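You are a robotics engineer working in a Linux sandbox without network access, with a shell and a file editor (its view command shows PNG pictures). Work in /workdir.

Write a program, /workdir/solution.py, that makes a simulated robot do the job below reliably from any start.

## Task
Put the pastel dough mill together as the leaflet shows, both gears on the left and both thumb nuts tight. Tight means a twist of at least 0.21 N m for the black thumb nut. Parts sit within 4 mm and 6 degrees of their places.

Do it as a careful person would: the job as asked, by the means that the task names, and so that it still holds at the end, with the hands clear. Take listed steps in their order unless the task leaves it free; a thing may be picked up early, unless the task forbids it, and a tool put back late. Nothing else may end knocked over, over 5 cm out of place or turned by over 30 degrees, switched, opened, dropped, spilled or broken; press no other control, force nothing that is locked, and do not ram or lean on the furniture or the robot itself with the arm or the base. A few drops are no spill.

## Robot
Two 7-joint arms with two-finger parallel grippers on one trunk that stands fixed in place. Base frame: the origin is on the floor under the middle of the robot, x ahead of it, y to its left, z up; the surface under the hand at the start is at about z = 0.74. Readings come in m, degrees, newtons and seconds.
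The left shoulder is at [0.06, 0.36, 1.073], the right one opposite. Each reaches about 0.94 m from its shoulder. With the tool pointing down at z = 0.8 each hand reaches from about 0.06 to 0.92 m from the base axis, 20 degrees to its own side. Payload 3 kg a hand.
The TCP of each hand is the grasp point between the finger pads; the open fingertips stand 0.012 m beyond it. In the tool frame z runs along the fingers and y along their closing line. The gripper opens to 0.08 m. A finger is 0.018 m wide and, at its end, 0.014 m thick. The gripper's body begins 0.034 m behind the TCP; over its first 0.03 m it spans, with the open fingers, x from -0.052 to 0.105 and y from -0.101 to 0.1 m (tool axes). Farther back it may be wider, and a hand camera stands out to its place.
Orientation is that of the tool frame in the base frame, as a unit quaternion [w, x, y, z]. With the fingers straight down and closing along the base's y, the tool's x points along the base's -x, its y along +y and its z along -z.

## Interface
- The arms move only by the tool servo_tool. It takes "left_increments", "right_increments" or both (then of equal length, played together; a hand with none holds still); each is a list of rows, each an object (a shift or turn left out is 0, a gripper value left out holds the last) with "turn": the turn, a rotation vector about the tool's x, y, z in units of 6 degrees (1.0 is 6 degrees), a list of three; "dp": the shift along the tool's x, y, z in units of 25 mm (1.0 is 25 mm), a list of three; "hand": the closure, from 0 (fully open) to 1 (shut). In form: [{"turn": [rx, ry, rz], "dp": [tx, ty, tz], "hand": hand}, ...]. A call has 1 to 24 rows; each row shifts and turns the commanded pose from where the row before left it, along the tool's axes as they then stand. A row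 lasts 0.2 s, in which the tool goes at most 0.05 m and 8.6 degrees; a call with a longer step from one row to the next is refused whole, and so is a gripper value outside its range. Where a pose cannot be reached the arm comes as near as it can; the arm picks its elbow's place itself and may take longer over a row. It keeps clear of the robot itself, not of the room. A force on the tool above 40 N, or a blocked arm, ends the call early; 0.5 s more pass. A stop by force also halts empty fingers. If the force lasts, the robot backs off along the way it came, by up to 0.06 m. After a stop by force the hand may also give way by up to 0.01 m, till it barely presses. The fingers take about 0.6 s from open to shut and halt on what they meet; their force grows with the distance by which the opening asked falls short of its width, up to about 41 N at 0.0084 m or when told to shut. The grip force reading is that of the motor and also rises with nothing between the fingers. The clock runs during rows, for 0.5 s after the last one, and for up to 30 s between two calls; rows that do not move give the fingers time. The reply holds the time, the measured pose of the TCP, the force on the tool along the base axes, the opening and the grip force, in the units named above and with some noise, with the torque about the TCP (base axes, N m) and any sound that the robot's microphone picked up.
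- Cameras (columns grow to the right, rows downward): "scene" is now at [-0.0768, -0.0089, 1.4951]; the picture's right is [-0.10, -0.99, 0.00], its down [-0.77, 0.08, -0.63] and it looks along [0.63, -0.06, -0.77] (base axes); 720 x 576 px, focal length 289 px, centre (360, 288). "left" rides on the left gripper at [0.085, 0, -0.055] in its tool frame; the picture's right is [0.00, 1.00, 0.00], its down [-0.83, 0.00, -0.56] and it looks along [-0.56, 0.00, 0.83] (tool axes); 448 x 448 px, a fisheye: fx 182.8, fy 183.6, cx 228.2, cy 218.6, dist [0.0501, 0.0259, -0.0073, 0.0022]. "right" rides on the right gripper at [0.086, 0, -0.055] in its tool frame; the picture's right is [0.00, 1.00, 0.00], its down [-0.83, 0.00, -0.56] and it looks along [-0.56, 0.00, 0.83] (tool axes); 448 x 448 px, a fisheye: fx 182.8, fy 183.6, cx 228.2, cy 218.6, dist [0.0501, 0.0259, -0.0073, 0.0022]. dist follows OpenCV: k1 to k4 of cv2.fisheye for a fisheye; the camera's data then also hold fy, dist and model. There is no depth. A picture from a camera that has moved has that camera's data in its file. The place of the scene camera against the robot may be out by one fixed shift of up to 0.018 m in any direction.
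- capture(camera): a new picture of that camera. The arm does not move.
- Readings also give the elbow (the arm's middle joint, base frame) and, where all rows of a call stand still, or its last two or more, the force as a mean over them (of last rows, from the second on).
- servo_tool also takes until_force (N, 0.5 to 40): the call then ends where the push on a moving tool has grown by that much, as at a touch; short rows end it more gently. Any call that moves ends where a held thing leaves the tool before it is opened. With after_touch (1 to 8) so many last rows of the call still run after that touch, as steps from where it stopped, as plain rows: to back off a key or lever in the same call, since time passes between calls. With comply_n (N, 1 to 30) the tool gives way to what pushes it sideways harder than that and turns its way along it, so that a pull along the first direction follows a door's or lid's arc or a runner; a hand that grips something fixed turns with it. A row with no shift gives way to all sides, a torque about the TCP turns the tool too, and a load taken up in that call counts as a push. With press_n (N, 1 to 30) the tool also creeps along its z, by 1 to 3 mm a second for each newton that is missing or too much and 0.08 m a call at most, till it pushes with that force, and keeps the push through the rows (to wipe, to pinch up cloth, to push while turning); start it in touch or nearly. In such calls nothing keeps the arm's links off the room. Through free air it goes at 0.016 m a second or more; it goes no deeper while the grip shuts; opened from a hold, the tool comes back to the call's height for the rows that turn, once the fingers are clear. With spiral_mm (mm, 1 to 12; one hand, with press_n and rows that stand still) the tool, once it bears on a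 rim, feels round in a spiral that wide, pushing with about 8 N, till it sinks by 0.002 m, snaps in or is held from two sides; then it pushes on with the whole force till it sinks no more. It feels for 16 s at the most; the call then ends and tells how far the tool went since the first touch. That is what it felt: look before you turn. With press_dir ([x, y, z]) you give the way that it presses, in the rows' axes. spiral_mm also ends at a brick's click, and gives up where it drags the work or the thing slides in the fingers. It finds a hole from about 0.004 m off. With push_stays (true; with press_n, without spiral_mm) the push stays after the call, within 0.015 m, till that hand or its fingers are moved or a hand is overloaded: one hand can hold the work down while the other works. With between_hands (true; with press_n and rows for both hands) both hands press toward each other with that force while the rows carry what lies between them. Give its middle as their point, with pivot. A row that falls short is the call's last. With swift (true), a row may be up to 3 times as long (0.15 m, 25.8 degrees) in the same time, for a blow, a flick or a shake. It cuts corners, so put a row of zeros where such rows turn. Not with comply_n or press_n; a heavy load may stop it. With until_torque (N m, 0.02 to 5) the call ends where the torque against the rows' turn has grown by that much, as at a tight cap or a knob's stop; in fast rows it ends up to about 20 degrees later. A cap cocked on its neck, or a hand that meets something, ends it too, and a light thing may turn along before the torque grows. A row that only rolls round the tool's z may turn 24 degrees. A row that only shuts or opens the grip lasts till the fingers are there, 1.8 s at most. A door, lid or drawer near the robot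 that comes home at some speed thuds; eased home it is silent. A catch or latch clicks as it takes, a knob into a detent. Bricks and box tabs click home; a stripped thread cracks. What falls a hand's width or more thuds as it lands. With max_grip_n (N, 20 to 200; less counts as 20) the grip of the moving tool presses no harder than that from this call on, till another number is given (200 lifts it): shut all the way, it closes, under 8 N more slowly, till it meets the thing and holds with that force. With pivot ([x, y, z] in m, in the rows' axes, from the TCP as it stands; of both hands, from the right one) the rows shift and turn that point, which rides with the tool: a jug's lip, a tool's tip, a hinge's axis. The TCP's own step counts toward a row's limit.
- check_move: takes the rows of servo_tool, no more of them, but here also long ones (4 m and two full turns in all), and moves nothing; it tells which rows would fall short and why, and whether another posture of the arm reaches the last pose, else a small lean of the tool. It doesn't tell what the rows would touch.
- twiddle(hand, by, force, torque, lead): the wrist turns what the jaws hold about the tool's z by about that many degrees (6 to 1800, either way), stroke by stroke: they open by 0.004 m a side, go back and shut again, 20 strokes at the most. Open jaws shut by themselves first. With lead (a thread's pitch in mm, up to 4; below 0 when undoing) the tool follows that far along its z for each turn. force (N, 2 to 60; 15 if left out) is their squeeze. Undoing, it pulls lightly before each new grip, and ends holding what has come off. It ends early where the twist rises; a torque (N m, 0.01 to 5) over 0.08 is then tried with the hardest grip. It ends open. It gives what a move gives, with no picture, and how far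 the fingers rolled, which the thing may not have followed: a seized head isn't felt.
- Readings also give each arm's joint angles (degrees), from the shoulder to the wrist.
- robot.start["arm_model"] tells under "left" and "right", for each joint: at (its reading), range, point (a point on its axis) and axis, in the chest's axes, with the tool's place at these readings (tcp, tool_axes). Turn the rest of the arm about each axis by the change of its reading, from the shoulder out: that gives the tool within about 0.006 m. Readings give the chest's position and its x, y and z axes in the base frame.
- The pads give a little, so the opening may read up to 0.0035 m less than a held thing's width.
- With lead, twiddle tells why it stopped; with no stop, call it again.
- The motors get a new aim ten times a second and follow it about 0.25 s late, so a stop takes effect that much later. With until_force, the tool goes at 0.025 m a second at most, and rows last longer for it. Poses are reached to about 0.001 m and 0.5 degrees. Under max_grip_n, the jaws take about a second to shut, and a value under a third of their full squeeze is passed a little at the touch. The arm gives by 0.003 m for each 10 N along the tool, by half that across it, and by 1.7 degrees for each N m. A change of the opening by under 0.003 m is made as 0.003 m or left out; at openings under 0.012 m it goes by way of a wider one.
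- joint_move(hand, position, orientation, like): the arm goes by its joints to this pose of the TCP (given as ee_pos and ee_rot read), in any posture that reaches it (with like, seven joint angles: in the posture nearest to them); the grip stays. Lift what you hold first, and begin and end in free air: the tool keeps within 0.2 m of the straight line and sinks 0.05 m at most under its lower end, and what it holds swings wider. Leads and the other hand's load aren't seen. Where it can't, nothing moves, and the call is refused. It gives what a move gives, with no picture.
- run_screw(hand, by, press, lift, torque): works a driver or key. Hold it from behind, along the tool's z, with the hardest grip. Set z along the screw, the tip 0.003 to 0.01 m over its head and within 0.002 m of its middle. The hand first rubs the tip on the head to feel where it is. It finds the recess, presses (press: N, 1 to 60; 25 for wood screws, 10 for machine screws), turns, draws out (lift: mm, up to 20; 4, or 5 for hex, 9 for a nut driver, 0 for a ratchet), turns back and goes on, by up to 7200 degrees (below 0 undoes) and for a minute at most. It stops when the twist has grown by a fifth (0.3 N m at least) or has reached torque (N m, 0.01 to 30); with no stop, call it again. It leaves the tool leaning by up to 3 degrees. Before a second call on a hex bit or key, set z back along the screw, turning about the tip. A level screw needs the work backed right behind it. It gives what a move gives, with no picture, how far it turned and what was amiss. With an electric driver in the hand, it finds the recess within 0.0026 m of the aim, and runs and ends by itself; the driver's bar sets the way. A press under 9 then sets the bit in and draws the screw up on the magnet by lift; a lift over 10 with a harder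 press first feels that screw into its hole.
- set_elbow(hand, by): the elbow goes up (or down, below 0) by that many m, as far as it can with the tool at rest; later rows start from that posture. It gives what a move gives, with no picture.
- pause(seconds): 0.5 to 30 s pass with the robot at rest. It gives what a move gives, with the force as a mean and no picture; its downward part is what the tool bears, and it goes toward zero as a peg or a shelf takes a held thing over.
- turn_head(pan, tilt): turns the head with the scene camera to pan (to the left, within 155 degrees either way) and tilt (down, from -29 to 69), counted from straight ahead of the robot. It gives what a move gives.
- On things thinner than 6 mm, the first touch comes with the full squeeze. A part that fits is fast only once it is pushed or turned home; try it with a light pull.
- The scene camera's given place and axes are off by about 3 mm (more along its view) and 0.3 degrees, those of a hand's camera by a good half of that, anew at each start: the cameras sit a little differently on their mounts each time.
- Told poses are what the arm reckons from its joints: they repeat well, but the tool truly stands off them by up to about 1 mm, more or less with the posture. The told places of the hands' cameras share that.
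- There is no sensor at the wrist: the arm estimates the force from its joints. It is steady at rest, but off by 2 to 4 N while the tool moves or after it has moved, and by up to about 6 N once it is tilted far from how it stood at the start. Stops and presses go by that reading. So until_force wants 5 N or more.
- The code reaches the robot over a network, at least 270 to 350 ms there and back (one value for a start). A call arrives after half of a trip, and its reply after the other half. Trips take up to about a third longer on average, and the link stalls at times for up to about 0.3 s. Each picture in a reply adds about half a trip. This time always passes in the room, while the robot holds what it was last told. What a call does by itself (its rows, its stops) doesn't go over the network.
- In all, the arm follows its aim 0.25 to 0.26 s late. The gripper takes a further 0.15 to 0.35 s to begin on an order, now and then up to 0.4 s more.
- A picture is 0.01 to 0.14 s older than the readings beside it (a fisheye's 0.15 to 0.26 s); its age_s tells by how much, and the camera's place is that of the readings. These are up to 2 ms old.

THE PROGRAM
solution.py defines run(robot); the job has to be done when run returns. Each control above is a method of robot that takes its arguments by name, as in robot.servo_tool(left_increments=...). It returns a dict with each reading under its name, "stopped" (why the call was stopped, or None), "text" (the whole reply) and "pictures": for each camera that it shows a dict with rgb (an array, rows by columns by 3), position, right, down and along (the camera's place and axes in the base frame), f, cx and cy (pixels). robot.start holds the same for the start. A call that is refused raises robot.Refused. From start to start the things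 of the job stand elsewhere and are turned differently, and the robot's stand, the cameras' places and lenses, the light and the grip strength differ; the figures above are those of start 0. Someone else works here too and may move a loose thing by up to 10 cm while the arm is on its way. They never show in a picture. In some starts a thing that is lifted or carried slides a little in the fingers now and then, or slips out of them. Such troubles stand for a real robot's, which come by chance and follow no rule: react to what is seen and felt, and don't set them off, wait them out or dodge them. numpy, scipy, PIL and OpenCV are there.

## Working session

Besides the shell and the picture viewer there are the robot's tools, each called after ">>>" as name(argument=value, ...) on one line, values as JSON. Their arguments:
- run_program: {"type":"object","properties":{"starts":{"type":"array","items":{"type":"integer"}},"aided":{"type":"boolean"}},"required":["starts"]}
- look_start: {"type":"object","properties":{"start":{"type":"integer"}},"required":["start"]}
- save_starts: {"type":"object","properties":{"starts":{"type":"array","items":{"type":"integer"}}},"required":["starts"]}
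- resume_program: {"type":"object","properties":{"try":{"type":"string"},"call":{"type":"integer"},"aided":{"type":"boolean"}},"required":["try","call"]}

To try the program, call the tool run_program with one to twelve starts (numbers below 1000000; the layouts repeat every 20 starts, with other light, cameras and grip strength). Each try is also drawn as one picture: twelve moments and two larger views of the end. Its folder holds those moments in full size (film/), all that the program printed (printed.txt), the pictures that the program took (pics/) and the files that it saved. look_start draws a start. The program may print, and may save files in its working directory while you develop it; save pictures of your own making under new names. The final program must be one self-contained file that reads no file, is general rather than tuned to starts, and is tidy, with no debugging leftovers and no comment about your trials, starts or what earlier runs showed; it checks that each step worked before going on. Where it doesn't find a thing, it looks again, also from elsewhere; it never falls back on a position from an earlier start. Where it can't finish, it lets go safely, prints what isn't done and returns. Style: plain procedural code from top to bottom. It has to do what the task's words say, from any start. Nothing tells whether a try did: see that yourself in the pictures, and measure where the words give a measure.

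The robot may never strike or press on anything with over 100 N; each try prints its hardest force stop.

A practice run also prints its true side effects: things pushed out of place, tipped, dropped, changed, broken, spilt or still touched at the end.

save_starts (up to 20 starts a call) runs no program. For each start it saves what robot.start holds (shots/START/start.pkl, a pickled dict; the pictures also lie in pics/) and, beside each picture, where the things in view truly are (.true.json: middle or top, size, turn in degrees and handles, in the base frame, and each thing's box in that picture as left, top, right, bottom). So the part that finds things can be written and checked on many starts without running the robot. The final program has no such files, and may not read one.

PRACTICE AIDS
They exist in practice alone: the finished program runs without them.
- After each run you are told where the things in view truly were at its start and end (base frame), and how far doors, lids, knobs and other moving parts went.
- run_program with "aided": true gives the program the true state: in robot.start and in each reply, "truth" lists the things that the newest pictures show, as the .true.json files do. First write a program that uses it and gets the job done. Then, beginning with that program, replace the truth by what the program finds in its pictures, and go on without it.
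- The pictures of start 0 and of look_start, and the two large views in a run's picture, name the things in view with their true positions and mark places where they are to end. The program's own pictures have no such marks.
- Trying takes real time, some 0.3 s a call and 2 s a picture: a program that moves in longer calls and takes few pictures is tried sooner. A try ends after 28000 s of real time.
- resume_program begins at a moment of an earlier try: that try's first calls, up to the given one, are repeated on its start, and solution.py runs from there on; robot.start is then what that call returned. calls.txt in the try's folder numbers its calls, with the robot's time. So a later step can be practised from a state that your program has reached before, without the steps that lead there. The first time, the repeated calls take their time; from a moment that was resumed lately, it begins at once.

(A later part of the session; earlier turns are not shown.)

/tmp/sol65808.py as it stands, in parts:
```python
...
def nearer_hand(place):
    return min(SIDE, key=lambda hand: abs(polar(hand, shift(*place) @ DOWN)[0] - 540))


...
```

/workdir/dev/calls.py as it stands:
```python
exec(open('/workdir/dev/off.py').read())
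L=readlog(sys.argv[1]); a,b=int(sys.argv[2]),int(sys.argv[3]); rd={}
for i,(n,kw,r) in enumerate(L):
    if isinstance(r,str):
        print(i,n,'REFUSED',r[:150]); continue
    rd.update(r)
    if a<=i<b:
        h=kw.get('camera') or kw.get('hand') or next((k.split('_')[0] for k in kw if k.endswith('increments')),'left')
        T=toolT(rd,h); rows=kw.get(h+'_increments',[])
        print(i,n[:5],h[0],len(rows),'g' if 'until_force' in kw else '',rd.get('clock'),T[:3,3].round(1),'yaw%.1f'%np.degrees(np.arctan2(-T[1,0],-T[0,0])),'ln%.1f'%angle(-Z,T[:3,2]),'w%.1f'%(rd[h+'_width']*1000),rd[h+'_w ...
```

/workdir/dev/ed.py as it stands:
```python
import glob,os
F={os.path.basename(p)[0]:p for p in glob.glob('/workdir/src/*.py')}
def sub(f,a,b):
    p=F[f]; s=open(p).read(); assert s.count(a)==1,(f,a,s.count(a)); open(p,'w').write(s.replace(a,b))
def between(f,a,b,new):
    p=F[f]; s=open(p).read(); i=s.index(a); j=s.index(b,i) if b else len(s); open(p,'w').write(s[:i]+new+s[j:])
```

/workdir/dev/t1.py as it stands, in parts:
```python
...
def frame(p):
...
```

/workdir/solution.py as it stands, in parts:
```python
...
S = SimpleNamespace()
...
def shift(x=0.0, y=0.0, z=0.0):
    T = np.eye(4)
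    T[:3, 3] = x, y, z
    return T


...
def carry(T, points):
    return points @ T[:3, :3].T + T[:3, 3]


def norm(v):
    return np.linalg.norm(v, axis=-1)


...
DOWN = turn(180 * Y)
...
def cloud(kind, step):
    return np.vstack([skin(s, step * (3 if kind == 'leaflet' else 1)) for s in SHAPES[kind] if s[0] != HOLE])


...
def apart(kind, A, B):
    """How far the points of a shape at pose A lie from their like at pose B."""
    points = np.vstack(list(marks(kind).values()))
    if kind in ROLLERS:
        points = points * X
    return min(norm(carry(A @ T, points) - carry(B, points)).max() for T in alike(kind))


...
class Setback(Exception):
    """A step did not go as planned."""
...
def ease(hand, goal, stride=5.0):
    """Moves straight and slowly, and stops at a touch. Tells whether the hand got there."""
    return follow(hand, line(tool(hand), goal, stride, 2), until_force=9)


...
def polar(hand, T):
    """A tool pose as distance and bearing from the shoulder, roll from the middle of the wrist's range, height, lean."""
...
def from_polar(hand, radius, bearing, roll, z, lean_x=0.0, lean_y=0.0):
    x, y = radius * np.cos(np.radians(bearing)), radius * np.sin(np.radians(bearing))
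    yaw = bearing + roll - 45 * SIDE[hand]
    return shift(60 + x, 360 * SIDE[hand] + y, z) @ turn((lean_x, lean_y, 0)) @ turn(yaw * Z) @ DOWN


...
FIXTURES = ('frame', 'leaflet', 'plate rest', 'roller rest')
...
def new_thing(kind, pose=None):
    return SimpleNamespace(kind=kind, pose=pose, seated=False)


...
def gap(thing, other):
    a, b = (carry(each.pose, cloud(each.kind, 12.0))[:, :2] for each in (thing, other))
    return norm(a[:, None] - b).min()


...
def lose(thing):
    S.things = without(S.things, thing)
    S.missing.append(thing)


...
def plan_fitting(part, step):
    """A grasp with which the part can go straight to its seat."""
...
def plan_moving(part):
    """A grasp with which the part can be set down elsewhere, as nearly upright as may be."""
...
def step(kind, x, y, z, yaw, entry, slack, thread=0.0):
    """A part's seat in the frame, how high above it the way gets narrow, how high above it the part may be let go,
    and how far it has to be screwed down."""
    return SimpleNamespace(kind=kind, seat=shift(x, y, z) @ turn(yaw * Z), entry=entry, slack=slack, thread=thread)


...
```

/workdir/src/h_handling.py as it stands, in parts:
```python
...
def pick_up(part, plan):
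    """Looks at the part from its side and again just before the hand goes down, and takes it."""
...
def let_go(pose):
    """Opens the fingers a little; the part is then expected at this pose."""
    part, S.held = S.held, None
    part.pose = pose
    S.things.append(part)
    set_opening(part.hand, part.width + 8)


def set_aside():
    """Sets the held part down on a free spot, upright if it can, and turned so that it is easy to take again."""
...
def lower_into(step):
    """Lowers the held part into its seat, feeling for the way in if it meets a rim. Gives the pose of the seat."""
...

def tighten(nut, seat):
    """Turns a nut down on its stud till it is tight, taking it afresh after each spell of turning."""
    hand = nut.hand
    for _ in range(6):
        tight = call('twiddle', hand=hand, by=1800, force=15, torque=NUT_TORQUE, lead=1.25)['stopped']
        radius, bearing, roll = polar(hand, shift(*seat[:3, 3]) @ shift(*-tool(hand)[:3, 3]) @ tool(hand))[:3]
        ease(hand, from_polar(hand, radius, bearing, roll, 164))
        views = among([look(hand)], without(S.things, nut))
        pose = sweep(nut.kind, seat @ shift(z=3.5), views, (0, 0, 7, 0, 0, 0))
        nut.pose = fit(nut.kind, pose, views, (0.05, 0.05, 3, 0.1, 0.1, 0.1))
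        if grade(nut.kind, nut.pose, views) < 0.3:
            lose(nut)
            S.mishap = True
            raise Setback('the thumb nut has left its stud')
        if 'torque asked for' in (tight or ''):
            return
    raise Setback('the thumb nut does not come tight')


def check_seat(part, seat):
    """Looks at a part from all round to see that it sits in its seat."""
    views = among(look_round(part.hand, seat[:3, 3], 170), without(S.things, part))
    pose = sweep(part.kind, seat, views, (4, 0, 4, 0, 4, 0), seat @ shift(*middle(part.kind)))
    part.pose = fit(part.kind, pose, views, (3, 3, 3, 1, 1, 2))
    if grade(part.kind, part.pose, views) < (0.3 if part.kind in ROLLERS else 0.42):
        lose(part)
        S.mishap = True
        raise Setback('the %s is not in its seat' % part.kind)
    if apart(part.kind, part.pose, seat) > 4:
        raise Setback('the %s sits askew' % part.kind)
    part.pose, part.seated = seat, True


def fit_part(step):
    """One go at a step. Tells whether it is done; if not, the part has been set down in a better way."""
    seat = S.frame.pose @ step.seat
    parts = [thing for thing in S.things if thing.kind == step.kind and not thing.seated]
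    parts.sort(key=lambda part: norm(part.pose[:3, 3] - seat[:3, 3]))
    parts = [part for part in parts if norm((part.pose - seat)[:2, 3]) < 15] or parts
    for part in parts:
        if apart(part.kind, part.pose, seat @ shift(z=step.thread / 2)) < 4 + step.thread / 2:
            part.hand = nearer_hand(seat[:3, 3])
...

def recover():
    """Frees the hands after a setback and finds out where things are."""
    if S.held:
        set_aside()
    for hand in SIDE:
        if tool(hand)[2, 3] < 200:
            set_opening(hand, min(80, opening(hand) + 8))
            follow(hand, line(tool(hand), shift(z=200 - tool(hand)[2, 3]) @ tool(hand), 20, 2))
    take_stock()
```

```bash
cd /workdir && python3 - <<'EOF'
exec(open('/workdir/dev/ed.py').read())
sub('f',"pose=pose, seated=False)","pose=pose, seated=False, moves=0)")
between('h','def fit_part','def recover','''def make_room(parts):
    """Sets one of these parts down in a better way, or else takes a loose thing out of the hand's way."""
    loose = [thing for thing in S.things if not thing.seated and thing.kind not in FIXTURES + (parts[0].kind,)]
    near = [thing for thing in loose if min(gap(thing, other) for other in parts + [S.frame]) < 90]
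    near.sort(key=lambda thing: (thing.moves, -carry(thing.pose, cloud(thing.kind, 4.0))[:, 2].max()))
    for thing in sorted(parts + near, key=lambda thing: thing.moves // 3):
        plan = plan_moving(thing)
        if plan:
            thing.moves += 1
            pick_up(thing, plan)
            return set_aside()
    for part in parts:
        lose(part)
    raise Setback('no %s can be got hold of' % parts[0].kind)


def fit_part(step):
    """One go at a step. Tells whether it is done; if not, room has been made for the next go."""
    seat = S.frame.pose @ step.seat
    parts = [thing for thing in S.things if thing.kind == step.kind and not thing.seated]
    if not parts:
        raise Setback('no %s is to be seen' % step.kind)
    parts.sort(key=lambda part: norm((part.pose - seat)[:3, 3]))
    parts = [part for part in parts if norm((part.pose - seat)[:2, 3]) < 15] or parts
    for part in parts:
        if apart(part.kind, part.pose, seat @ shift(z=step.thread / 2)) < 4 + step.thread / 2:
            part.hand = nearer_hand(seat[:3, 3])
        else:
            plan = plan_fitting(part, step)
            if not plan:
                continue
            pick_up(part, plan)
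            seat = lower_into(step)
            let_go(seat @ shift(z=step.thread))
        if step.thread:
            tighten(part, seat)
        check_seat(part, S.frame.pose @ step.seat)
        return True
    make_room(parts)
    return False


''')
between('h','def tighten','def check_seat','''def tighten(nut, seat):
    """Turns a nut down on its stud till it is tight, taking it afresh for each spell of turning."""
    hand = nut.hand
    radius, bearing = polar(hand, seat @ DOWN)[:2]

    def reach_down(roll):
        if not ease(hand, from_polar(hand, radius, bearing, roll, 164)):
            raise Setback('the hand touched something on its way to the thumb nut')

''')
EOF
git -C /workdir status 2>/dev/null | head -1; grep -n "def tighten" -A14 src/h_handling.py; sed -n '/^def tighten/,/^def check_seat/p' runs/014_start42/solution.py; python3 dev/calls.py runs/014_start44 318 352 | cut -c1-190
```

```text
130:def tighten(nut, seat):
131-    """Turns a nut down on its stud till it is tight, taking it afresh for each spell of turning."""
132-    hand = nut.hand
133-    radius, bearing = polar(hand, seat @ DOWN)[:2]
134-
135-    def reach_down(roll):
136-        if not ease(hand, from_polar(hand, radius, bearing, roll, 164)):
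137-            raise Setback('the hand touched something on its way to the thumb nut')
138-
139-def check_seat(part, seat):
140-    """Looks at a part from all round to see that it sits in its seat."""
141-    views = among(look_round(part.hand, seat[:3, 3], 170), without(S.things, part))
142-    pose = sweep(part.kind, seat, views, (4, 0, 4, 0, 4, 0), seat @ shift(*middle(part.kind)))
143-    part.pose = fit(part.kind, pose, views, (3, 3, 3, 1, 1, 2))
144-    if grade(part.kind, part.pose, views) < (0.3 if part.kind in ROLLERS else 0.42):
def tighten(nut, seat):
    """Turns a nut down on its stud till it is tight, taking it afresh after each spell of turning."""
    hand = nut.hand
    for _ in range(6):
        tight = call('twiddle', hand=hand, by=1800, force=15, torque=NUT_TORQUE, lead=1.25)['stopped']
        radius, bearing, roll = polar(hand, shift(*seat[:3, 3]) @ shift(*-tool(hand)[:3, 3]) @ tool(hand))[:3]
        ease(hand, from_polar(hand, radius, bearing, roll, 164))
        views = among([look(hand)], without(S.things, nut))
        pose = sweep(nut.kind, seat @ shift(z=3.5), views, (0, 0, 7, 0, 0, 0))
        nut.pose = fit(nut.kind, pose, views, (0.05, 0.05, 3, 0.1, 0.1, 0.1))
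        if grade(nut.kind, nut.pose, views) < 0.3:
            lose(nut)
            S.mishap = True
            raise Setback('the thumb nut has left its stud')
        if 'torque asked for' in (tight or ''):
            return
    raise Setback('the thumb nut does not come tight')


def check_seat(part, seat):
318 servo r 8 g 625.8 [ 398.1 -143.5   36.1] yaw166.0 ln0.3 w50.8 [-0.4, 0.3, -0.9]  
319 servo r 2 g 627.0 [ 397.4 -144.7   28.4] yaw166.4 ln0.3 w50.8 [-3.0, 1.9, 0.3]  
320 servo r 3 g 628.5 [ 398.4 -144.    23.8] yaw166.6 ln0.5 w50.8 [-3.4, 1.0, -1.0]  
321 servo r 1  630.0 [ 397.6 -143.8   23.9] yaw166.4 ln0.5 w30.8 [-1.7, -0.4, 0.5]  
322 captu r 0  630.0 [ 397.6 -143.8   23.9] yaw166.4 ln0.5 w30.8 [-1.7, -0.4, 0.5]  
323 servo r 24  636.3 [470.8  11.7 173.6] yaw45.0 ln0.3 w30.8 [-1.2, -0.1, 1.2]  
324 servo r 11  639.3 [486.8  76.2 184.5] yaw0.6 ln0.9 w30.8 [-0.7, -1.5, 1.9]  
325 captu r 0  639.3 [486.8  76.2 184.5] yaw0.6 ln0.9 w30.8 [-0.7, -1.5, 1.9]  
326 servo r 1 g 641.0 [487.4  74.5 184.6] yaw-0.0 ln0.2 w30.8 [-2.2, 0.4, 0.3]  
327 servo r 2 g 642.2 [486.8  74.4 176.1] yaw0.3 ln0.7 w30.8 [-1.1, 0.3, 1.0]  
328 captu r 0  642.2 [486.8  74.4 176.1] yaw0.3 ln0.7 w30.8 [-1.1, 0.3, 1.0]  
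329 servo r 1 g 643.8 [486.8  74.7 171.9] yaw0.3 ln0.6 w30.8 [-2.3, 1.2, 0.5]  
330 servo r 2 g 645.0 [486.7  74.6 168.1] yaw0.3 ln0.7 w30.8 [-2.2, 0.9, 0.5]  
331 servo r 7 g 647.3 [486.5  74.9 167.4] yaw0.6 ln0.5 w30.8 [-0.9, 1.6, 0.0] ght hand): the force on the tool changed by as much as  
332 servo r 1  648.7 [486.5  74.9 167.4] yaw0.1 ln0.5 w38.7 [-0.6, 1.1, 0.0]  
333 twidd r 0  718.0 [486.1  75.3 165.4] yaw-90.6 ln1.1 w47.5 [-2.4, 1.2, 0.7]  
334 servo r 1 g 719.1 [486.9  74.2 164.1] yaw-90.6 ln0.3 w47.5 [-0.6, 1.2, 0.1]  
335 captu r 0  719.1 [486.9  74.2 164.1] yaw-90.6 ln0.3 w47.5 [-0.6, 1.2, 0.1]  
336 twidd r 0  787.6 [486.1  75.2 161.7] yaw-91.3 ln0.2 w47.7 [1.2, -1.8, -0.7]  
337 servo r 1 g 788.7 [486.2  75.1 163.7] yaw-91.3 ln0.2 w47.7 [0.3, -0.3, -1.1]  
338 captu r 0  788.7 [486.2  75.1 163.7] yaw-91.3 ln0.2 w47.7 [0.3, -0.3, -1.1]  
339 twidd r 0  827.6 [485.9  74.7 161.7] yaw60.0 ln0.1 w47.5 [-0.6, -0.1, -0.4] st rose to the torque asked for 
340 servo r 1 g 828.7 [487.1  74.5 164.1] yaw60.0 ln0.1 w47.5 [-1.4, -0.2, -1.0]  
341 captu r 0  828.7 [487.1  74.5 164.1] yaw60.0 ln0.1 w47.5 [-1.4, -0.2, -1.0]  
342 servo r 12  832.5 [487.   75.  190.2] yaw9.9 ln0.2 w47.5 [-0.6, -0.1, -1.0]  
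343 captu r 0  832.5 [487.   75.  190.2] yaw9.9 ln0.2 w47.5 [-0.6, -0.1, -1.0]  
344 servo r 17  837.4 [486.9  75.2 190.2] yaw110.0 ln0.3 w47.5 [0.0, 1.3, -2.0]  
345 captu r 0  837.4 [486.9  75.2 190.2] yaw110.0 ln0.3 w47.5 [0.0, 1.3, -2.0]  
346 servo r 24  843.8 [ 401.  -621.1  347.6] yaw0.2 ln0.4 w47.5 [-0.5, 1.2, -0.2]  
347 servo r 1  844.9 [ 401.1 -621.   347.6] yaw0.2 ln0.4 w47.5 [-0.5, 1.2, -0.2]  
348 check l 11  844.9 [399.2 619.2 351.5] yaw-0.2 ln0.1 w28.8 [1.7, -0.3, 0.1]  every row is in reach
349 servo l 24  851.0 [387.7   9.2 115.8] yaw-176.1 ln0.2 w28.8 [1.9, 0.7, 0.1]  
350 servo l 9  853.6 [254.4 -92.4  97.6] yaw142.6 ln0.2 w28.8 [0.8, -0.8, -0.7]  
351 captu l 0  853.6 [254.4 -92.4  97.6] yaw142.6 ln0.2 w28.8 [0.8, -0.8, -0.7]  
```

```bash
cd /workdir; wc -l src/*.py; cat build.sh; cat src/h_handling.py
```

```text
  225 src/a_shapes.py
  164 src/b_pictures.py
  259 src/c_matching.py
  200 src/e_moving.py
  140 src/f_stock.py
  160 src/g_grasps.py
  203 src/h_handling.py
   59 src/i_job.py
 1410 total
#!/bin/bash
# build.sh [extra files...]  -> solution.py
cd /workdir; cat src/*.py "$@" > solution.py; python3 -m py_compile solution.py && wc -l solution.py


# ---------------------------------------------------------------- handling the parts

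NUT_TORQUE = 0.3
PROBES = [(0, 0), (0, 0), (1.2, 0), (-1.2, 0), (0, 1), (0, -1), (2.4, 0), (-2.4, 0),
          (1.2, 1.2), (-1.2, -1.2), (1.2, -1.2), (-1.2, 1.2), (3.6, 0), (-3.6, 0)]


def pick_up(part, plan):
    """Looks at the part from its side and again just before the hand goes down, and takes it."""
    hand, part.pose = plan.hand, plan.pose
    T = part.pose @ plan.grasp
    views = [look_from(hand, T @ turn(np.copysign(90, polar(hand, T)[2]) * Z))]
    set_opening(hand, plan.opening)
    views.append(look_from(hand, shift(*80 * way_in(T)) @ T))
    if not recheck(views, part):
        raise Setback('not everything lies where it was seen')
    T = part.pose @ plan.grasp
    if not can_grasp(height_map(without(S.things, part), 2), hand, T, plan.opening):
        raise Setback('the hand has no room at the %s' % part.kind)
    for back, stride in ((50, 5), (12, 5), (4, 4), (0, 2)):
        if not ease(hand, shift(*back * way_in(T)) @ T, stride):
            lose(part)
            raise Setback('the hand touched something on its way to the %s' % part.kind)
    shut = set_opening(hand, 0)
    views = among([look(hand)], without(S.things, part))
    T = views[0]['tool']
    squared = spun(part.pose, T[:3, 3], plan.skew)
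    centred = T @ shift(y=-carry(inv(T) @ squared, plan.grasp[:3, 3])[1]) @ inv(T) @ squared
    pose = fit(part.kind, centred, views, (0.01, 0.5, 1, 0.01, 0.01, 3), about=T)
    if not shut or abs(opening(hand) - plan.width) > 4 or grade(part.kind, pose, views) < 0.25:
        lose(part)
        raise Setback('the fingers did not get the %s as planned' % part.kind)
    part.hand, part.width, part.grip = hand, opening(hand), inv(T) @ pose
    S.things, S.held = without(S.things, part), part


def check_grip(view):
    """Brings the grip up to date where the held part has slid down or turned between the pads."""
    part, views, T = S.held, among([view], S.things), view['tool']
    about = T @ turn(np.degrees(np.arctan2(-T[2, 0], -T[2, 2])) * Y)
    slid = sweep(part.kind, T @ part.grip, views, (0, 0, 7, 0, 0, 0), about)
    slid = fit(part.kind, slid, views, (0.01, 0.3, 3, 0.01, 0.01, 1), about=about)
    turned = sweep(part.kind, slid, views, (7, 0, 7, 0, min(28, 2100 / extent(part.kind)), 0), about)
    turned = fit(part.kind, turned, views, (3, 0.3, 3, 0.1, 5, 1), about=about)
    marks = [grade(part.kind, pose, views) for pose in (T @ part.grip, slid, turned)]
    best = np.argmax(marks - np.array([0, 0.03, 0.12]))
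    part.grip = inv(T) @ (T @ part.grip, slid, turned)[best]
    if best == 2 and extent(part.kind) < 100:
        raise Setback('the %s has turned in the fingers' % part.kind)


def let_go(pose):
    """Opens the fingers a little; the part is then expected at this pose."""
    part, S.held = S.held, None
    part.pose = pose
    S.things.append(part)
    set_opening(part.hand, part.width + 8)


def set_aside():
    """Sets the held part down on a free spot, upright if it can, and turned so that it is easy to take again."""
    part, hand = S.held, S.held.hand
    spots = grid((600, 0), (400, 600), 20)
    spots = spots[on_table(spots, 50 + extent(part.kind) / 2)]
    near, far, room = (height_map(S.things, margin) for margin in (8, 30, 135))
    spots = spots[near[map_cells(spots)] == 0]
    costs = 4.0 * (room[map_cells(spots)] > 0) + 4 * (room[map_cells(spots)] > 47)
    costs += np.abs(norm(spots[:, :2] - tool(hand)[:2, 3]) - 100) / 50
    costs += np.abs(norm(spots[:, :2] - (60, 360 * SIDE[hand])) - 560) / 70
    for _, lying, at_rest in ways_down(part.kind, part.grip)[:4]:
        options = []
        for k, yaw in product(np.argsort(costs)[:400], range(0, 360, 30)):
            place = shift(*spots[k]) @ turn(yaw * Z)
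            pose = place @ lying
            T = pose @ inv(part.grip)
            if (len(options) < 80 and strain(hand, T) < 2
                    and not far[map_cells(carry(pose, cloud(part.kind, 4.0)))].any()
                    and headroom(near, arm_points(hand, T, part.width + 8)) > 0.5):
                askew = angle(pose[:3, 0], -Y) if part.kind in ROLLERS else abs(polar(hand, T)[2] + 45 * SIDE[hand])
                options.append((costs[k] + strain(hand, T) + askew / 22, place, T))
        for _, place, T in sorted(options, key=lambda option: option[0])[:12]:
            if within_reach(hand, [shift(z=100) @ T, T]):
                travel(hand, T)
                if ease(hand, shift(z=5) @ T):
                    ease(hand, shift(z=-2) @ T, 1.5)
                return let_go(place @ at_rest)
    raise Setback('there is no free spot for the %s' % part.kind)


def aim_at_seat(step, views):
    """Takes a new view of the frame and the held part, and gives the pose of the seat as the camera sees it."""
    part = S.held
    view = look(part.hand)
    check_grip(view)
    seated = [thing for thing in S.things if thing.seated]
    views += among([view], seated + [new_thing(part.kind, view['tool'] @ part.grip)])
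    frame = fit('frame', S.frame.pose, views[-2:], (2, 2, 1, 0.1, 0.1, 0.5), about=S.frame.pose @ step.seat)
    return frame @ step.seat


def lower_into(step):
    """Lowers the held part into its seat, feeling for the way in if it meets a rim. Gives the pose of the seat."""
    part, hand, views = S.held, S.held.hand, []
    heights = height_map(S.things, 2)
    travel(hand, S.frame.pose @ step.seat @ inv(part.grip))
    for probe in [None] + PROBES:
        seat = aim_at_seat(step, views)
        goal = seat @ shift(z=step.thread) @ inv(part.grip)
        drop = drop_at(heights, hand, S.frame.pose @ step.seat @ inv(seat) @ goal, part.width)
        askew = norm(part.grip[:2, 2]) > 0.06 or norm(part.grip[:2, 3]) > 2.5 or part.grip[2, 3] > 29
        if drop > step.slack or (askew and part.kind == 'thumb nut'):
            raise Setback('the %s has slid too far in the fingers' % part.kind)
        if probe is None:
            if not (ease(hand, shift(z=tool(hand)[2, 3] - goal[2, 3]) @ goal) and ease(hand, shift(z=step.entry + 10) @ goal)):
                raise Setback('the %s touched something above its seat' % part.kind)
            continue
        goal = shift(*seat[:3, :3] @ np.r_[probe, 0]) @ goal
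        end = drop or -4
        stages = [(step.entry + 6, 5), (step.entry + 3, 3), (max(step.entry - 6, end), 1)]
        stages += [(end + 8, 5), (end, 2)] if step.entry - 6 > end else []
        all(ease(hand, shift(z=height) @ goal, stride) for height, stride in stages)
        if tool(hand)[2, 3] - goal[2, 3] < step.slack:
            return seat
        follow(hand, line(tool(hand), shift(z=goal[2, 3] + step.entry + 10 - tool(hand)[2, 3]) @ tool(hand), 6, 2))
    raise Setback('the %s does not go into its seat' % part.kind)


def tighten(nut, seat):
    """Turns a nut down on its stud till it is tight, taking it afresh for each spell of turning."""
    hand = nut.hand
    radius, bearing = polar(hand, seat @ DOWN)[:2]

    def reach_down(roll):
        if not ease(hand, from_polar(hand, radius, bearing, roll, 164)):
            raise Setback('the hand touched something on its way to the thumb nut')

def check_seat(part, seat):
    """Looks at a part from all round to see that it sits in its seat."""
    views = among(look_round(part.hand, seat[:3, 3], 170), without(S.things, part))
    pose = sweep(part.kind, seat, views, (4, 0, 4, 0, 4, 0), seat @ shift(*middle(part.kind)))
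    part.pose = fit(part.kind, pose, views, (3, 3, 3, 1, 1, 2))
    if grade(part.kind, part.pose, views) < (0.3 if part.kind in ROLLERS else 0.42):
        lose(part)
        S.mishap = True
        raise Setback('the %s is not in its seat' % part.kind)
    if apart(part.kind, part.pose, seat) > 4:
        raise Setback('the %s sits askew' % part.kind)
    part.pose, part.seated = seat, True


def make_room(parts):
    """Sets one of these parts down in a better way, or else takes a loose thing out of the hand's way."""
    loose = [thing for thing in S.things if not thing.seated and thing.kind not in FIXTURES + (parts[0].kind,)]
    near = [thing for thing in loose if min(gap(thing, other) for other in parts + [S.frame]) < 90]
    near.sort(key=lambda thing: (thing.moves, -carry(thing.pose, cloud(thing.kind, 4.0))[:, 2].max()))
    for thing in sorted(parts + near, key=lambda thing: thing.moves // 3):
        plan = plan_moving(thing)
        if plan:
            thing.moves += 1
            pick_up(thing, plan)
            return set_aside()
    for part in parts:
        lose(part)
    raise Setback('no %s can be got hold of' % parts[0].kind)


def fit_part(step):
    """One go at a step. Tells whether it is done; if not, room has been made for the next go."""
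    seat = S.frame.pose @ step.seat
    parts = [thing for thing in S.things if thing.kind == step.kind and not thing.seated]
    if not parts:
        raise Setback('no %s is to be seen' % step.kind)
    parts.sort(key=lambda part: norm((part.pose - seat)[:3, 3]))
    parts = [part for part in parts if norm((part.pose - seat)[:2, 3]) < 15] or parts
    for part in parts:
        if apart(part.kind, part.pose, seat @ shift(z=step.thread / 2)) < 4 + step.thread / 2:
            part.hand = nearer_hand(seat[:3, 3])
        else:
            plan = plan_fitting(part, step)
            if not plan:
                continue
            pick_up(part, plan)
            seat = lower_into(step)
            let_go(seat @ shift(z=step.thread))
        if step.thread:
            tighten(part, seat)
        check_seat(part, S.frame.pose @ step.seat)
        return True
    make_room(parts)
    return False


def recover():
    """Frees the hands after a setback and finds out where things are."""
    if S.held:
        set_aside()
    for hand in SIDE:
        if tool(hand)[2, 3] < 200:
            set_opening(hand, min(80, opening(hand) + 8))
            follow(hand, line(tool(hand), shift(z=200 - tool(hand)[2, 3]) @ tool(hand), 20, 2))
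    take_stock()
```

```bash
cd /workdir; cat src/i_job.py; cat src/e_moving.py
```

```text
# ---------------------------------------------------------------- the job

def step(kind, x, y, z, yaw, entry, slack, thread=0.0):
    """A part's seat in the frame, how high above it the way gets narrow, how high above it the part may be let go,
    and how far it has to be screwed down."""
    return SimpleNamespace(kind=kind, seat=shift(x, y, z) @ turn(yaw * Z), entry=entry, slack=slack, thread=thread)


STEPS = [
    step('flour pan', 0, 0, 8, -90, 3, 2),
    step('bottom bearing', 0, 75, 40, 0, 88, 73),
    step('bottom bearing', 0, -75, 40, 0, 88, 73),
    step('hand wheel roller', 0, 0, 62, -90, 7, 4),
    step('spacer block', 0, 75, 62, 0, 66, 51),
    step('spacer block', 0, -75, 62, 0, 66, 51),
    step('plain roller', 0, 0, 104, -90, 7, 4),
    step('top bearing', 0, 75, 104, 0, 24, 9),
    step('top bearing', 0, -75, 104, 0, 24, 9),
    step('top plate', 0, 0, 128, -90, 19, 3),
    step('thumb nut', -22, 75, 136, 0, 0, 3.5, 7.5),
    step('thumb nut', 22, -75, 136, 0, 0, 3.5, 7.5),
]


def do_step(step):
    """Has several goes at a step. Tells whether it is done."""
    shaken, S.barred = bool(S.missing), []
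    for _ in range(15):
        try:
            if shaken:
                recover()
            shaken = False
            if fit_part(step):
                return True
        except Setback as setback:
            print('%.0f s: %s' % (S.read['clock'], setback))
            shaken = True
    return False


def run(robot):
    S.robot, S.read, S.held, S.mishap = robot, dict(robot.start), None, False
    S.frame, S.things, S.missing, S.barred = new_thing('frame'), [], [new_thing(kind) for kind in STOCK], []
    S.rays, S.table_tone = {}, {}
    S.mount = {hand: inv(tool(hand)) @ told_pose(robot.start['pictures'][hand]) for hand in SIDE}
    to_do = list(STEPS)
    try:
        search(find_workplace())
        while to_do and do_step(to_do[0]):
            to_do.pop(0)
        if S.held:
            set_aside()
        for hand in SIDE:
            park(hand)
    except Setback as setback:
        print('Setback:', setback)
    print('Not done: ' + ', '.join(step.kind for step in to_do) if to_do else 'The mill is together.')


# ---------------------------------------------------------------- moving the arms

SIDE = {'left': 1, 'right': -1}
OTHER = {'left': 'right', 'right': 'left'}
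MAP_CORNER, MAP_CELL, MAP_SIZE = np.array([0.0, -900.0]), 1.5, (800, 1200)
MOST_STRAIN = 5


class Setback(Exception):
    """A step did not go as planned."""


def tool(hand):
    T = shift(*(np.array(S.read[hand + '_ee_pos']) * 1000 - TABLE))
    T[:3, :3] = Rotation.from_quat(np.roll(S.read[hand + '_ee_rot'], -1)).as_matrix()
    return T


def opening(hand):
    return S.read[hand + '_width'] * 1000


def call(name, **arguments):
    """Calls one of the robot's controls, keeps its readings and notices when the held part is gone."""
    try:
        reply = getattr(S.robot, name)(**arguments)
    except S.robot.Refused as refusal:
        raise Setback('a call was refused: %s' % refusal)
    S.read.update(reply)
    part = S.held
    if part and ('left the tool' in (reply.get('stopped') or '') or opening(part.hand) < part.width - 5):
        part.pose, S.held, S.mishap = tool(part.hand) @ part.grip, None, True
        S.missing.append(part)
        raise Setback('the %s slipped out of the fingers' % part.kind)
    return reply


def look(hand):
    return make_view(hand, call('capture', camera=hand)['pictures'][hand], tool(hand), opening(hand))


def set_opening(hand, width):
    """Opens or shuts the fingers. Tells whether that went without a stop."""
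    return not call('servo_tool', **{hand + '_increments': [{'hand': float(np.clip(1 - width / 80, 0, 1))}]})['stopped']


def rows_through(poses):
    steps = [inv(A) @ B for A, B in zip(poses, poses[1:])]
    return [{'dp': (T[:3, 3] / 25).tolist(), 'turn': (turn_of(T) / 6).tolist()} for T in steps]


def line(A, B, stride, swing):
    """Poses from A to B, at most stride mm and swing degrees apart."""
    way, spin = B[:3, 3] - A[:3, 3], turn_of(inv(A) @ B)
    count = max(1, int(np.ceil(max(norm(way) / stride, norm(spin) / swing))))
    return [shift(*way * k / count) @ A @ turn(spin * k / count) for k in range(1, count + 1)]


def follow(hand, poses, **options):
    """Takes the hand through the poses. Tells whether it got to the last one."""
    poses = [tool(hand)] + poses
    for k in range(0, len(poses) - 1, 24):
        stopped = call('servo_tool', **{hand + '_increments': rows_through(poses[k:k + 25])}, **options)['stopped']
        miss = inv(poses[k:k + 25][-1]) @ tool(hand)
        if stopped or norm(miss[:3, 3]) > 10 or norm(turn_of(miss)) > 3:
            return False
    return True


def ease(hand, goal, stride=5.0):
    """Moves straight and slowly, and stops at a touch. Tells whether the hand got there."""
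    return follow(hand, line(tool(hand), goal, stride, 2), until_force=9)


def map_cells(points):
    cells = np.clip((points[..., :2] - MAP_CORNER) / MAP_CELL, 0, np.array(MAP_SIZE) - 1).astype(np.int32)
    return cells[..., 0], cells[..., 1]


def height_map(things, margin):
    """The height of the highest thing within margin of each place on the table."""
    heights = np.zeros(MAP_SIZE, np.float32)
    for thing in things:
        points = carry(thing.pose, cloud(thing.kind, 2.0))
        np.maximum.at(heights, map_cells(points), points[:, 2] + 12 * (thing.kind == 'leaflet'))
    return grow(heights, max(1, round(margin / MAP_CELL)))


def headroom(heights, points):
    return (points[:, 2] - heights[map_cells(points)]).min()


@lru_cache(None)
def hand_points(width):
    return np.vstack([skin(solid, 4) for solid in fingers(width)] + [skin(solid, 6) for solid in PALM + WRIST[:3]]
                     + [skin(solid, 12) for solid in WRIST[3:]])


@lru_cache(None)
def joint_points():
    return skin(WRIST_JOINT, 20)


def arm_points(hand, T, width):
    """Points all over the hand at pose T and on the wrist joint behind it, which stands toward the shoulder."""
    back = np.r_[(60, 360 * SIDE[hand]) - T[:2, 3], 0] @ T[:3, :3]
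    joint = T @ turn(np.degrees(np.arctan2(back[1], back[0])) * Z)
    return np.vstack([carry(T, hand_points(round(width))), carry(joint, joint_points())])


def polar(hand, T):
    """A tool pose as distance and bearing from the shoulder, roll from the middle of the wrist's range, height, lean."""
    x, y = T[:2, 3] - (60, 360 * SIDE[hand])
    bearing = np.degrees(np.arctan2(y, x))
    axis = np.array([T[1, 2], -T[0, 2], 0])
    lean = axis / (norm(axis) + 1e-12) * angle(-Z, T[:3, 2])
    level = turn(-lean) @ T
    roll = np.degrees(np.arctan2(-level[1, 0], -level[0, 0])) - bearing + 45 * SIDE[hand]
    return np.r_[np.hypot(x, y), bearing, (roll + 180) % 360 - 180, T[2, 3], lean[:2]]


def from_polar(hand, radius, bearing, roll, z, lean_x=0.0, lean_y=0.0):
    x, y = radius * np.cos(np.radians(bearing)), radius * np.sin(np.radians(bearing))
    yaw = bearing + roll - 45 * SIDE[hand]
    return shift(60 + x, 360 * SIDE[hand] + y, z) @ turn((lean_x, lean_y, 0)) @ turn(yaw * Z) @ DOWN


def strain(hand, T):
    """How awkward a tool pose is for an arm: too far out, too close in, too far across the body, too near the end
    of the wrist's roll, or like one on the way to which the arm was held up."""
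    radius, bearing, roll = polar(hand, T @ shift(z=-207))[:3]
    excess = np.array([(radius - 690) / 40, (400 - radius) / 45, (-bearing * SIDE[hand] - 55) / 10, (abs(roll) - 120) / 16])
    barred = any(arm == hand and norm(B[:2, 3] - T[:2, 3]) < 90 and np.trace(B[:3, :3].T @ T[:3, :3]) > 2.5
                 for arm, B in S.barred)
    return np.sum(np.maximum(excess, 0) ** 2) + MOST_STRAIN * barred


def arc(hand, A, B, stride, swing):
    """Poses from A to B that swing round the shoulder and keep the wrist within its range."""
    a, b = polar(hand, A), polar(hand, B)
    d = b - a
    length = norm(np.r_[d[0], np.radians(d[1]) * max(a[0], b[0]), d[3]])
    count = max(1, int(np.ceil(max(length / stride, np.hypot(d[1] + d[2], norm(d[4:])) / swing))))
    return [from_polar(hand, *(a + d * k / count)) for k in range(1, count + 1)]


def paced(poses, stride, swing):
    """Rows along a finely divided path, which speed up and slow down gently and let the arm come to rest."""
    fine = [poses[0]] + [T for A, B in zip(poses, poses[1:]) for T in line(A, B, 1.5, 0.5)]
    work = np.cumsum([0] + [max(norm(B[:3, 3] - A[:3, 3]) / stride, norm(turn_of(inv(A) @ B)) / swing)
                            for A, B in zip(fine, fine[1:])])
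    pace = np.ones(int(np.ceil(work[-1])) + 1)
    pace[[0, -1]] = 0.5
    marks = np.searchsorted(work, np.cumsum(pace) / pace.sum() * work[-1] - 1e-9)
    return [fine[min(k, len(fine) - 1)] for k in marks] + [fine[-1]] * 3


def travel(hand, goal):
    """Takes the hand and what it holds over everything on the way, to a pose or to a safe height above it."""
    load = S.held if S.held and S.held.hand == hand else None
    heights = np.maximum(height_map(S.things, 14), 0 if load else 70)
    path = [tool(hand)] + arc(hand, tool(hand), goal, 10, 5)
    need = []
    for T in path:
        points = arm_points(hand, T, opening(hand))
        if load:
            points = np.vstack([points, carry(T @ load.grip, cloud(load.kind, 4.0))])
        need.append(max(T[2, 3] + 16 - headroom(heights, points), 0 if load else T[2, 3]))
    order = np.arange(len(need))
    need = np.minimum(np.maximum.accumulate(need), np.maximum.accumulate(need[::-1])[::-1])
    need[0] = max(need[0], path[0][2, 3])
    need = (need - 14 * np.maximum(np.abs(order - order[:, None]) - 1, 0)).max(1)
    route = [path[0]] + [shift(z=z - T[2, 3]) @ T for z, T in zip(need, path)]
    if not follow(hand, paced(route, *((22, 6) if load else (38, 7.8)))):
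        S.barred.append((hand, goal))
        raise Setback('the %s arm was held up on its way' % hand)


def within_reach(hand, poses):
    """Whether the arm can go through these poses in turn."""
    poses = [tool(hand)] + poses
    path = poses[:1] + [T for A, B in zip(poses, poses[1:]) for T in arc(hand, A, B, 250, 70)]
    try:
        return 'every row is in reach' in S.robot.check_move(**{hand + '_increments': rows_through(path)})['text']
    except S.robot.Refused:
        return False


def park(hand):
    goal = shift(400, 620 * SIDE[hand], 350) @ DOWN
    if norm(tool(hand)[:3, 3] - goal[:3, 3]) > 30:
        travel(hand, goal)


def look_from(hand, T):
    park(OTHER[hand])
    travel(hand, T)
    return look(hand)
```

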